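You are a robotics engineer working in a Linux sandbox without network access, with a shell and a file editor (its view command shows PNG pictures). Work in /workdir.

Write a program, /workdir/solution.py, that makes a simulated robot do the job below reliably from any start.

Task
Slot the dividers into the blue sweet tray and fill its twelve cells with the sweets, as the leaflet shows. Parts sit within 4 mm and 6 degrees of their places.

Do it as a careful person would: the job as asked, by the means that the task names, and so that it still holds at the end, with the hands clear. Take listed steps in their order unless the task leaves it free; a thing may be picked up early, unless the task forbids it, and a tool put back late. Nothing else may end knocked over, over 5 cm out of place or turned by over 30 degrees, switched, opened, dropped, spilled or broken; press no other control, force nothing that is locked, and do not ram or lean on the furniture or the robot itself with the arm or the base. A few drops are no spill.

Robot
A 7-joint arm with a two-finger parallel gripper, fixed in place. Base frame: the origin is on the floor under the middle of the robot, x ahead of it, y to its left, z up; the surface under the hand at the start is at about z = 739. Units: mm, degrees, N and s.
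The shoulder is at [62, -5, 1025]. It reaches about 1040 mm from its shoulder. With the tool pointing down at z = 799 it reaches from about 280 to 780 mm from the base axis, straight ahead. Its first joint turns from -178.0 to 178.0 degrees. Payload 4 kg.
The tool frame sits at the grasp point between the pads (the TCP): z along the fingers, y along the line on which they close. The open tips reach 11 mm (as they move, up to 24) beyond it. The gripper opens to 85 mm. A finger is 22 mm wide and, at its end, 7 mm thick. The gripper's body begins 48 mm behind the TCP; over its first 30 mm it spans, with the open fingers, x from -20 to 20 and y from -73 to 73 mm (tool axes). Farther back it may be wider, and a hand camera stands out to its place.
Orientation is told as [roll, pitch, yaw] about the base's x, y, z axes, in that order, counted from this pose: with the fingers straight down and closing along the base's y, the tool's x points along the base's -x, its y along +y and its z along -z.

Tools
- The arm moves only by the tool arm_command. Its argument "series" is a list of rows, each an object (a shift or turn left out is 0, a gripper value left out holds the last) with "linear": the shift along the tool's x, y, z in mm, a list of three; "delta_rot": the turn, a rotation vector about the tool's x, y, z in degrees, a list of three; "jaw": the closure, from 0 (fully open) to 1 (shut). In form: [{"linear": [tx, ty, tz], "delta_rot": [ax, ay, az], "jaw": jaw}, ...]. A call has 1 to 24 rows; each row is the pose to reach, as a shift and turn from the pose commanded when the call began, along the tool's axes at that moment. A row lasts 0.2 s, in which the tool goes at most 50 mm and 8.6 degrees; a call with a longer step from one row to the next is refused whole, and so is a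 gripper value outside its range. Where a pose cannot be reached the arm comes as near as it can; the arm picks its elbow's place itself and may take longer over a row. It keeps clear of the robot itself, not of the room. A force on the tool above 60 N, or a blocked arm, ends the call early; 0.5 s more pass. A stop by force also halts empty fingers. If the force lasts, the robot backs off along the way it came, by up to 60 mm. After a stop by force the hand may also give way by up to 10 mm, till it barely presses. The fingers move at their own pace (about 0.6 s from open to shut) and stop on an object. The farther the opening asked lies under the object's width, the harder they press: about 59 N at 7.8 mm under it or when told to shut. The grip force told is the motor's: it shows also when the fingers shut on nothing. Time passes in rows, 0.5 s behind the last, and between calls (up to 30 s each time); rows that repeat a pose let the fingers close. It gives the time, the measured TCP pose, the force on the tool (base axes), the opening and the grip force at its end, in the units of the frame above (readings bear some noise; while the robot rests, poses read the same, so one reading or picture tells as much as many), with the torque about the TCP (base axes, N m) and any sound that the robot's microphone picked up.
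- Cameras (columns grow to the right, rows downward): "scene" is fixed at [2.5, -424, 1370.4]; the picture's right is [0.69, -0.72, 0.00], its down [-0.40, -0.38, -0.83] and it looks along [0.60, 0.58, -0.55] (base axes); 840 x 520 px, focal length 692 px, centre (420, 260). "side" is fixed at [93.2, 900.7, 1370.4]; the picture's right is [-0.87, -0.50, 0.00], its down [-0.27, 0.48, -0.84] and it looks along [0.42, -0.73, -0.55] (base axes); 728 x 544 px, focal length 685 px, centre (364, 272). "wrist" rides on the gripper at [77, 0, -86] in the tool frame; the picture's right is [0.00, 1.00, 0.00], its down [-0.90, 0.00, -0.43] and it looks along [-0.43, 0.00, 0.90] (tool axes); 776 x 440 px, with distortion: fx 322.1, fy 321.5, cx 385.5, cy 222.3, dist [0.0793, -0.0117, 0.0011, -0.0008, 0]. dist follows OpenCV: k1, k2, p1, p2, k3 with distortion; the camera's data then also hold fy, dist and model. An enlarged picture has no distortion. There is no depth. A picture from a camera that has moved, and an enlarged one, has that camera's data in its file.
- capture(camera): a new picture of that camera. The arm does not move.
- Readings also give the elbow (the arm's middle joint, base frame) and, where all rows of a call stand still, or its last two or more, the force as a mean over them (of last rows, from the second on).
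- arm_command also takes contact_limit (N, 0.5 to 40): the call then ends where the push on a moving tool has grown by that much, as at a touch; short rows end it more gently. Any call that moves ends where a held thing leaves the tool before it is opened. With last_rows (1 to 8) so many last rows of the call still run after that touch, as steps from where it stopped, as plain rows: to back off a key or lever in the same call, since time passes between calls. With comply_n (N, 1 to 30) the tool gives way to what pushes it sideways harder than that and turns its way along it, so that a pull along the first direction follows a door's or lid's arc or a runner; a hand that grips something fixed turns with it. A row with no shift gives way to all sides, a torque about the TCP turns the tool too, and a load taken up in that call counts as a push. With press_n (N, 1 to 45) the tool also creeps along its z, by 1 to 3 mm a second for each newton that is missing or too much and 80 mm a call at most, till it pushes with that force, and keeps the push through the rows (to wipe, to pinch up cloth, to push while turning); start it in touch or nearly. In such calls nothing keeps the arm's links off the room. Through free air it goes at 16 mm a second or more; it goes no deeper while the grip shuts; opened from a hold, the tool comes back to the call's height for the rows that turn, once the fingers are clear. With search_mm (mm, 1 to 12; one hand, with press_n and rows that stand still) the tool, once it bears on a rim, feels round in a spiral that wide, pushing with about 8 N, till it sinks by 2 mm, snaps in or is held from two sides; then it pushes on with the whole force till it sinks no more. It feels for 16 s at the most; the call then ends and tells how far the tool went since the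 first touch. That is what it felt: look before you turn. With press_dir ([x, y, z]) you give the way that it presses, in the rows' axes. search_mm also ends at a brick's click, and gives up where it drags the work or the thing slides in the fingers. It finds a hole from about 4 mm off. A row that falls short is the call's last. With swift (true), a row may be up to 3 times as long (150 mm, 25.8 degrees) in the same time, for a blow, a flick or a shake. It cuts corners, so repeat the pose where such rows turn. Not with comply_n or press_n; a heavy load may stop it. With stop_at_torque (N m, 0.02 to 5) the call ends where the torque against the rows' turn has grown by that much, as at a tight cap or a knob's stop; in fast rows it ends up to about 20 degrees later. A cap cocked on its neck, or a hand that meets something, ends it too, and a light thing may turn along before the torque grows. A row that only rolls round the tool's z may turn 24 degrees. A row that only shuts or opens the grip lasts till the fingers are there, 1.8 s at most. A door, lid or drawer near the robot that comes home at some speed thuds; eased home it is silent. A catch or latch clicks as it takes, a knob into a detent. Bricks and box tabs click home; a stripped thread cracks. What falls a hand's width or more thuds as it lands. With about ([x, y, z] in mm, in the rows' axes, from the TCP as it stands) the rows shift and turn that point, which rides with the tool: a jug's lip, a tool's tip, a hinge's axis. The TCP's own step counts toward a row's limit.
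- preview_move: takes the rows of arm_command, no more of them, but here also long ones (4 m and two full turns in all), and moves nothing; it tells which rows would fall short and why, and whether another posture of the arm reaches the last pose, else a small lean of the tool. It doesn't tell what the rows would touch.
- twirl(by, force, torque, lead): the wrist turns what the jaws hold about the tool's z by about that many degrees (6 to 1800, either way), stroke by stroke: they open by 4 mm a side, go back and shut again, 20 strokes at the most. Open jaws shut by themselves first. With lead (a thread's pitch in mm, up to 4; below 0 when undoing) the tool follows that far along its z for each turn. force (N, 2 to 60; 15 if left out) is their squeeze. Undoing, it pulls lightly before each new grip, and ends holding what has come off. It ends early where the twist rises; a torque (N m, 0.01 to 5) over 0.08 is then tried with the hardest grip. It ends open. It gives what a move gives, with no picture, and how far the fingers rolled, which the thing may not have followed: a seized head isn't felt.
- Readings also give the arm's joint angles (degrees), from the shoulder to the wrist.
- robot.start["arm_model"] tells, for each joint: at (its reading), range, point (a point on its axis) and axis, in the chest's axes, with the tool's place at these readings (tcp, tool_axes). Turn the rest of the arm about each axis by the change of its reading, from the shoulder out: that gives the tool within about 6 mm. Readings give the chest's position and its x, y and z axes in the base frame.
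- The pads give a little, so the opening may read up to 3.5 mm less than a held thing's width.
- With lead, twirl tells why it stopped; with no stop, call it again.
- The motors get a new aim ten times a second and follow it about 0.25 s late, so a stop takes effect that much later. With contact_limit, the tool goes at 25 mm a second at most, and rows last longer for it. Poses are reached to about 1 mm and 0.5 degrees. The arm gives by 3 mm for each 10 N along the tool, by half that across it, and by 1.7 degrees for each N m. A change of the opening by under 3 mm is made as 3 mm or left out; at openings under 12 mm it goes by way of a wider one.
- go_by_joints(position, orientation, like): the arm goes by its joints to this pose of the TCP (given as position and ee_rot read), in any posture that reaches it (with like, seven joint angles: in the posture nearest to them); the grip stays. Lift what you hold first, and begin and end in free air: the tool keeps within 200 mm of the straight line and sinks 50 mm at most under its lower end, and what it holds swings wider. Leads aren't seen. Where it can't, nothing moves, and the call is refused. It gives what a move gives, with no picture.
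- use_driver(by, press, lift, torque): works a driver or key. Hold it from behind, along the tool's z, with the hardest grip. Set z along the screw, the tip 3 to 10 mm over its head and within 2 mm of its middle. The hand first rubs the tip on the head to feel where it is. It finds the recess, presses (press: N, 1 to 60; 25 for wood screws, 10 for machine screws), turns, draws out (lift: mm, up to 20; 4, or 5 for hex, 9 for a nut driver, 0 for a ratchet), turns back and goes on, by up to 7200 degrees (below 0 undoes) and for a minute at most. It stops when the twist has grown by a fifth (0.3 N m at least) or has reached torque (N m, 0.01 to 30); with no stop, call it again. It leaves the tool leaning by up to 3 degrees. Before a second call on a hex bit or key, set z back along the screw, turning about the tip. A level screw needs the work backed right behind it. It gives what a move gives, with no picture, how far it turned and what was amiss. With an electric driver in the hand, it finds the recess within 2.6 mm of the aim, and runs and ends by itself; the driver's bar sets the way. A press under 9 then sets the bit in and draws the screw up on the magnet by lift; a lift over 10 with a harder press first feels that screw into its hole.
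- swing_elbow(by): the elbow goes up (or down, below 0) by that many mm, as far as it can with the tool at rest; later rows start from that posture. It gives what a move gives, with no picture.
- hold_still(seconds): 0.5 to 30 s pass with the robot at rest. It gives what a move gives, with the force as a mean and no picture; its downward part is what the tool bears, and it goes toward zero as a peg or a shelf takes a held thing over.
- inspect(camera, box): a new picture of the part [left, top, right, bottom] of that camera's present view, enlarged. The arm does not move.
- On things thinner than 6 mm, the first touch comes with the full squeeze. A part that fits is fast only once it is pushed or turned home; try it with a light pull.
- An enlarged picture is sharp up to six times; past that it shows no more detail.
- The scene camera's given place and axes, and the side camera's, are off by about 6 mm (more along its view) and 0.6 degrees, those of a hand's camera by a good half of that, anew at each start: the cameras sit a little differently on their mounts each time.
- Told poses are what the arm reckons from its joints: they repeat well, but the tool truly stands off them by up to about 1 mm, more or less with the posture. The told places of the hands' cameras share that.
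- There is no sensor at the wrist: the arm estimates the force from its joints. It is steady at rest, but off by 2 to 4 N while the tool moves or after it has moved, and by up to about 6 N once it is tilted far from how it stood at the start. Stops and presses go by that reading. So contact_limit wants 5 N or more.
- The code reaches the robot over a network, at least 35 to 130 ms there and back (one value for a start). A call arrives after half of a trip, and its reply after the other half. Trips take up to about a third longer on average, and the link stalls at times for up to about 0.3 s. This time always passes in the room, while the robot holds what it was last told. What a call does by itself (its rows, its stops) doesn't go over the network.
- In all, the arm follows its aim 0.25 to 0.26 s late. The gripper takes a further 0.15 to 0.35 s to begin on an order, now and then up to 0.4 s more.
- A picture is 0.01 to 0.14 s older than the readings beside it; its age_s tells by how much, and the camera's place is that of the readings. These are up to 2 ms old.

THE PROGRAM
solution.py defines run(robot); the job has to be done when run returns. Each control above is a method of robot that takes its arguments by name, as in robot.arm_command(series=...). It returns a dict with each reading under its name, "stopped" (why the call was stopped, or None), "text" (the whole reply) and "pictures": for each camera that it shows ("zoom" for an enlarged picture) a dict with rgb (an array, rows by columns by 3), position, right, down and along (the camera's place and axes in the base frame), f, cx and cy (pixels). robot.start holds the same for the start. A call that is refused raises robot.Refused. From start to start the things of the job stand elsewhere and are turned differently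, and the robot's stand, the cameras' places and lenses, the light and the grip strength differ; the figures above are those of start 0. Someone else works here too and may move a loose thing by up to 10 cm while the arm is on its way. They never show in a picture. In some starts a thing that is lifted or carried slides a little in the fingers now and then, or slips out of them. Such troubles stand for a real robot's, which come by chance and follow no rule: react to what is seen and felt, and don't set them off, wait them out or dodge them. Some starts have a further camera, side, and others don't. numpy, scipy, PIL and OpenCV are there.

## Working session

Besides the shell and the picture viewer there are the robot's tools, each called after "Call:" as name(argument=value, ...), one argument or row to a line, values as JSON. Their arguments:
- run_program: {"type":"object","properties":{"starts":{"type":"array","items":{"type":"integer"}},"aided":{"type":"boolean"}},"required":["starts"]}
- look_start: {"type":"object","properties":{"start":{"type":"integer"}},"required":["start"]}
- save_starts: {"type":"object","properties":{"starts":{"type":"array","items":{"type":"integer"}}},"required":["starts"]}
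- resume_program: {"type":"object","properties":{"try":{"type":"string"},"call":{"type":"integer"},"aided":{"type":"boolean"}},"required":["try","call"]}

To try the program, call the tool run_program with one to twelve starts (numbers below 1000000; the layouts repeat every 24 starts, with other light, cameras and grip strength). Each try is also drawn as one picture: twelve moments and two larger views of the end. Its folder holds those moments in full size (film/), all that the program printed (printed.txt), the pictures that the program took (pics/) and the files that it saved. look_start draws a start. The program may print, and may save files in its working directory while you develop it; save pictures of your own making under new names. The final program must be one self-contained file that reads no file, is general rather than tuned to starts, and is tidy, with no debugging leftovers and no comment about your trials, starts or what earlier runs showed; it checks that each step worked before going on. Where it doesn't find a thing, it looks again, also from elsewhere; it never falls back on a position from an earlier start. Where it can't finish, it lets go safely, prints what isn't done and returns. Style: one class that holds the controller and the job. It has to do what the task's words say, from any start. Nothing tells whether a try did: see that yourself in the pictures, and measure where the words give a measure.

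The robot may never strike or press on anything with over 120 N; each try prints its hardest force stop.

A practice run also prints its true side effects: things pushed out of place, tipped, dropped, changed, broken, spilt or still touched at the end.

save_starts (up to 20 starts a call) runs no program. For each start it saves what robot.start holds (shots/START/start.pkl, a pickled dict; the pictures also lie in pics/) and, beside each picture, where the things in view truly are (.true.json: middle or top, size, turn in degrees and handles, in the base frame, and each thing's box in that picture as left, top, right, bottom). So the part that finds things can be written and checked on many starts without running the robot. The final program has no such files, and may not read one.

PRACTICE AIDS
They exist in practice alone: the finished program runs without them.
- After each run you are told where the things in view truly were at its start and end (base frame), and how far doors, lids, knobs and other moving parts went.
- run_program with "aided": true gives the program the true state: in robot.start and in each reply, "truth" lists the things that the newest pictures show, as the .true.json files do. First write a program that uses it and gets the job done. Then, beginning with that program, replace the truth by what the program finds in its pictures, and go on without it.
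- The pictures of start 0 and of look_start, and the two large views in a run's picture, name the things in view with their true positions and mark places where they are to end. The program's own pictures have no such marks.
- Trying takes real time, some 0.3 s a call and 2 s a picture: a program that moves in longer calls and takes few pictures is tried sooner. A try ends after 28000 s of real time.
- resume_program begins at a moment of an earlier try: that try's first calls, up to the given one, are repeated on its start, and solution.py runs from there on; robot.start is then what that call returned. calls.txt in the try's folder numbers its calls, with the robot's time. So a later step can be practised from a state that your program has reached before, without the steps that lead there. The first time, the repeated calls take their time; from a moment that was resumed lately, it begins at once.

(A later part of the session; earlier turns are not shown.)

View /workdir/dev/b.png

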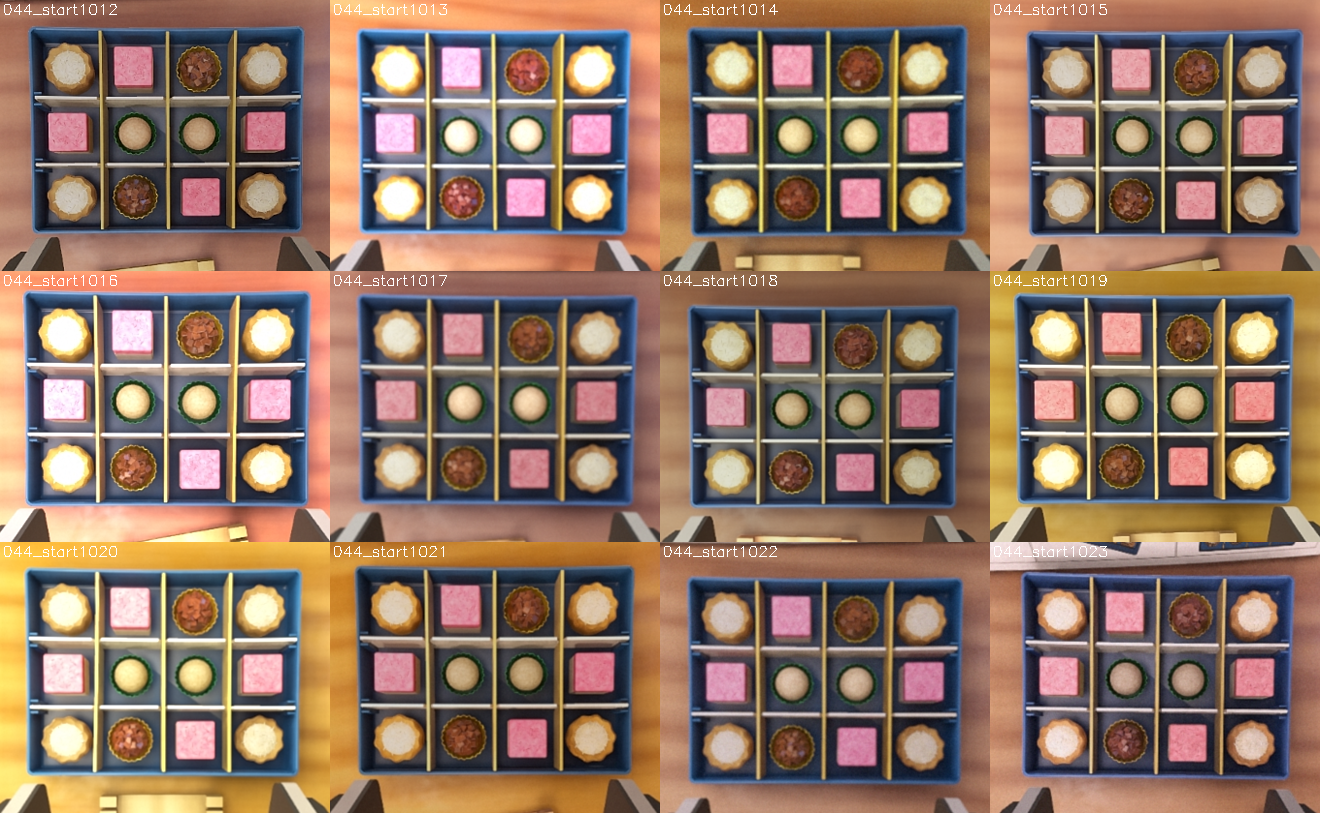

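View /workdir/dev/a.png

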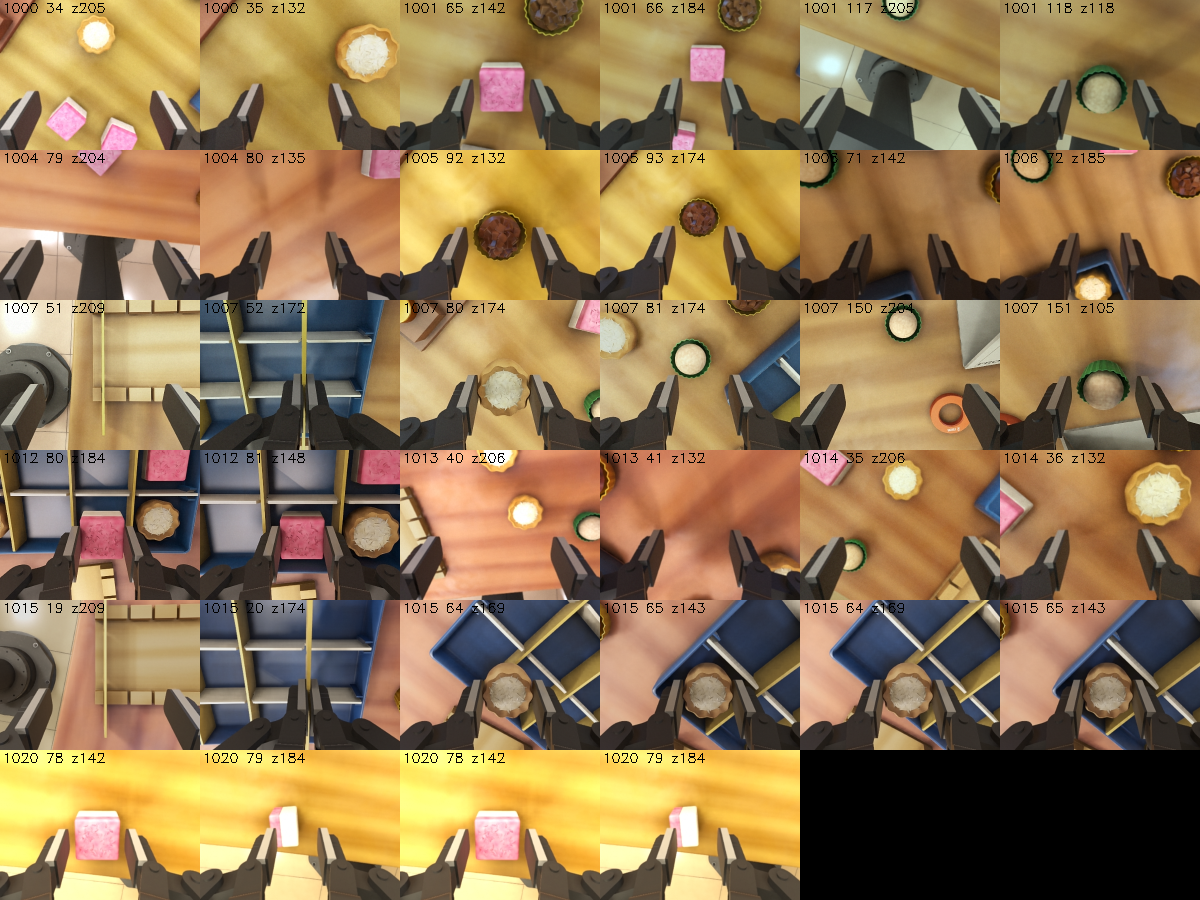

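```bash
cd /workdir && cmp dev/main.py solution.py && cmp dev/main_v9.py solution.py && echo same && python -m py_compile solution.py && wc -l solution.py && grep -nE "open\(|truth|pickle|imwrite|imread|np\.load|np\.save" solution.py; grep -nE "^class |^def |^import |^from " solution.py
```

```text
same
1878 solution.py
11:from contextlib import suppress
12:from functools import cache
13:from itertools import product
15:import cv2
16:import numpy as np
17:from scipy import ndimage
18:from scipy.optimize import least_squares
19:from scipy.spatial import ConvexHull, cKDTree
20:from scipy.spatial.transform import Rotation
101:def unit(angle):
107:def bearing(vector):
111:def wrap(angle, period=360.0):
115:def apart(a, b):
120:def visits(places, point):
125:def tool_axes(heading, lean, roll=0.0):
129:def pose_of(position, axes):
136:def pose_at(point, heading, lean, spot, roll=0.0):
141:def pose_along(point, direction, spot, tilt=0.0):
149:def shifted(pose, shift):
153:def wrist_of(pose):
158:def wrist_bend(pose):
167:def beyond_reach(pose):
173:def strain(pose):
180:def into_reach(pose, margin=8.0):
193:def tip_reach(opening):
198:def edge_in_hand(lean):
203:def foot_in_hand(kind, lean):
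212:def righting(kind, up):
221:def span(sweet, pose):
226:def clearance(pose, opening, points, load=None):
245:def crowding(room):
250:def pinching(room):
255:def cheapest(options, surcharge):
264:def steps(route, stride):
275:def grid(centre, heading, half, step):
281:def row(centre, direction, length):
286:def frame(centre, heading, half):
294:def project(view, points):
305:def sample(view, points):
312:def make_view(picture, mount=np.zeros(6)):
323:def blank_hand(view, position, axes, opening, margin):
339:def relief(views, table, heading):
368:def grounded(cloud):
378:def blueness(rgb):
382:def spot_tray(view, table):
402:def rim_rays(view, tray, reach):
425:def rim_misfit(eye, rays, sides, tray):
434:def fit_tray(view, guess, reach, free_height=False):
447:def solve_mount(views, fits):
463:def spot_rack(view, centre, heading, slots):
482:def fit_edge(view, centre, direction, length):
505:def open_sides(view, centre, across):
511:def fit_divider(view, centre, direction, length):
531:def difference(a, b):
537:def edge_strength(view, points, across):
543:def spot_edges(views, centre, length):
568:def plate_axes(plates):
573:def plate_outline(plate, length):
579:def plate_scores(views, plates, length):
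600:def fit_plate(views, plate, length):
614:def unaccounted(plates, tops):
621:def spot_plate(views, centre, length, tops):
642:def spot_sweets(view, centre, half, kinds=MARKS, hidden=2, step=1.25):
669:def fit_round(view, centre, kind):
688:def tint(rgb):
694:def fit_square(view, centre, turn=None):
727:def measure(view, kind, foot, turn=None):
738:def flaked(view, foot, turn):
749:def locate(view, kind, foot, on_table=True):
758:def off_colour(kind, rgb):
766:def mosaic(views, points):
773:def spot_arrivals(earlier, later, kind, centre):
786:def shape(kind, count=160):
798:def body_scores(views, kind, centres, turns, blur):
817:def oddness(kind, centres, turns, floor, others):
827:def fit_body(views, kind, foot, others, seed):
845:class TrayFiller:
1877:def run(robot):
```

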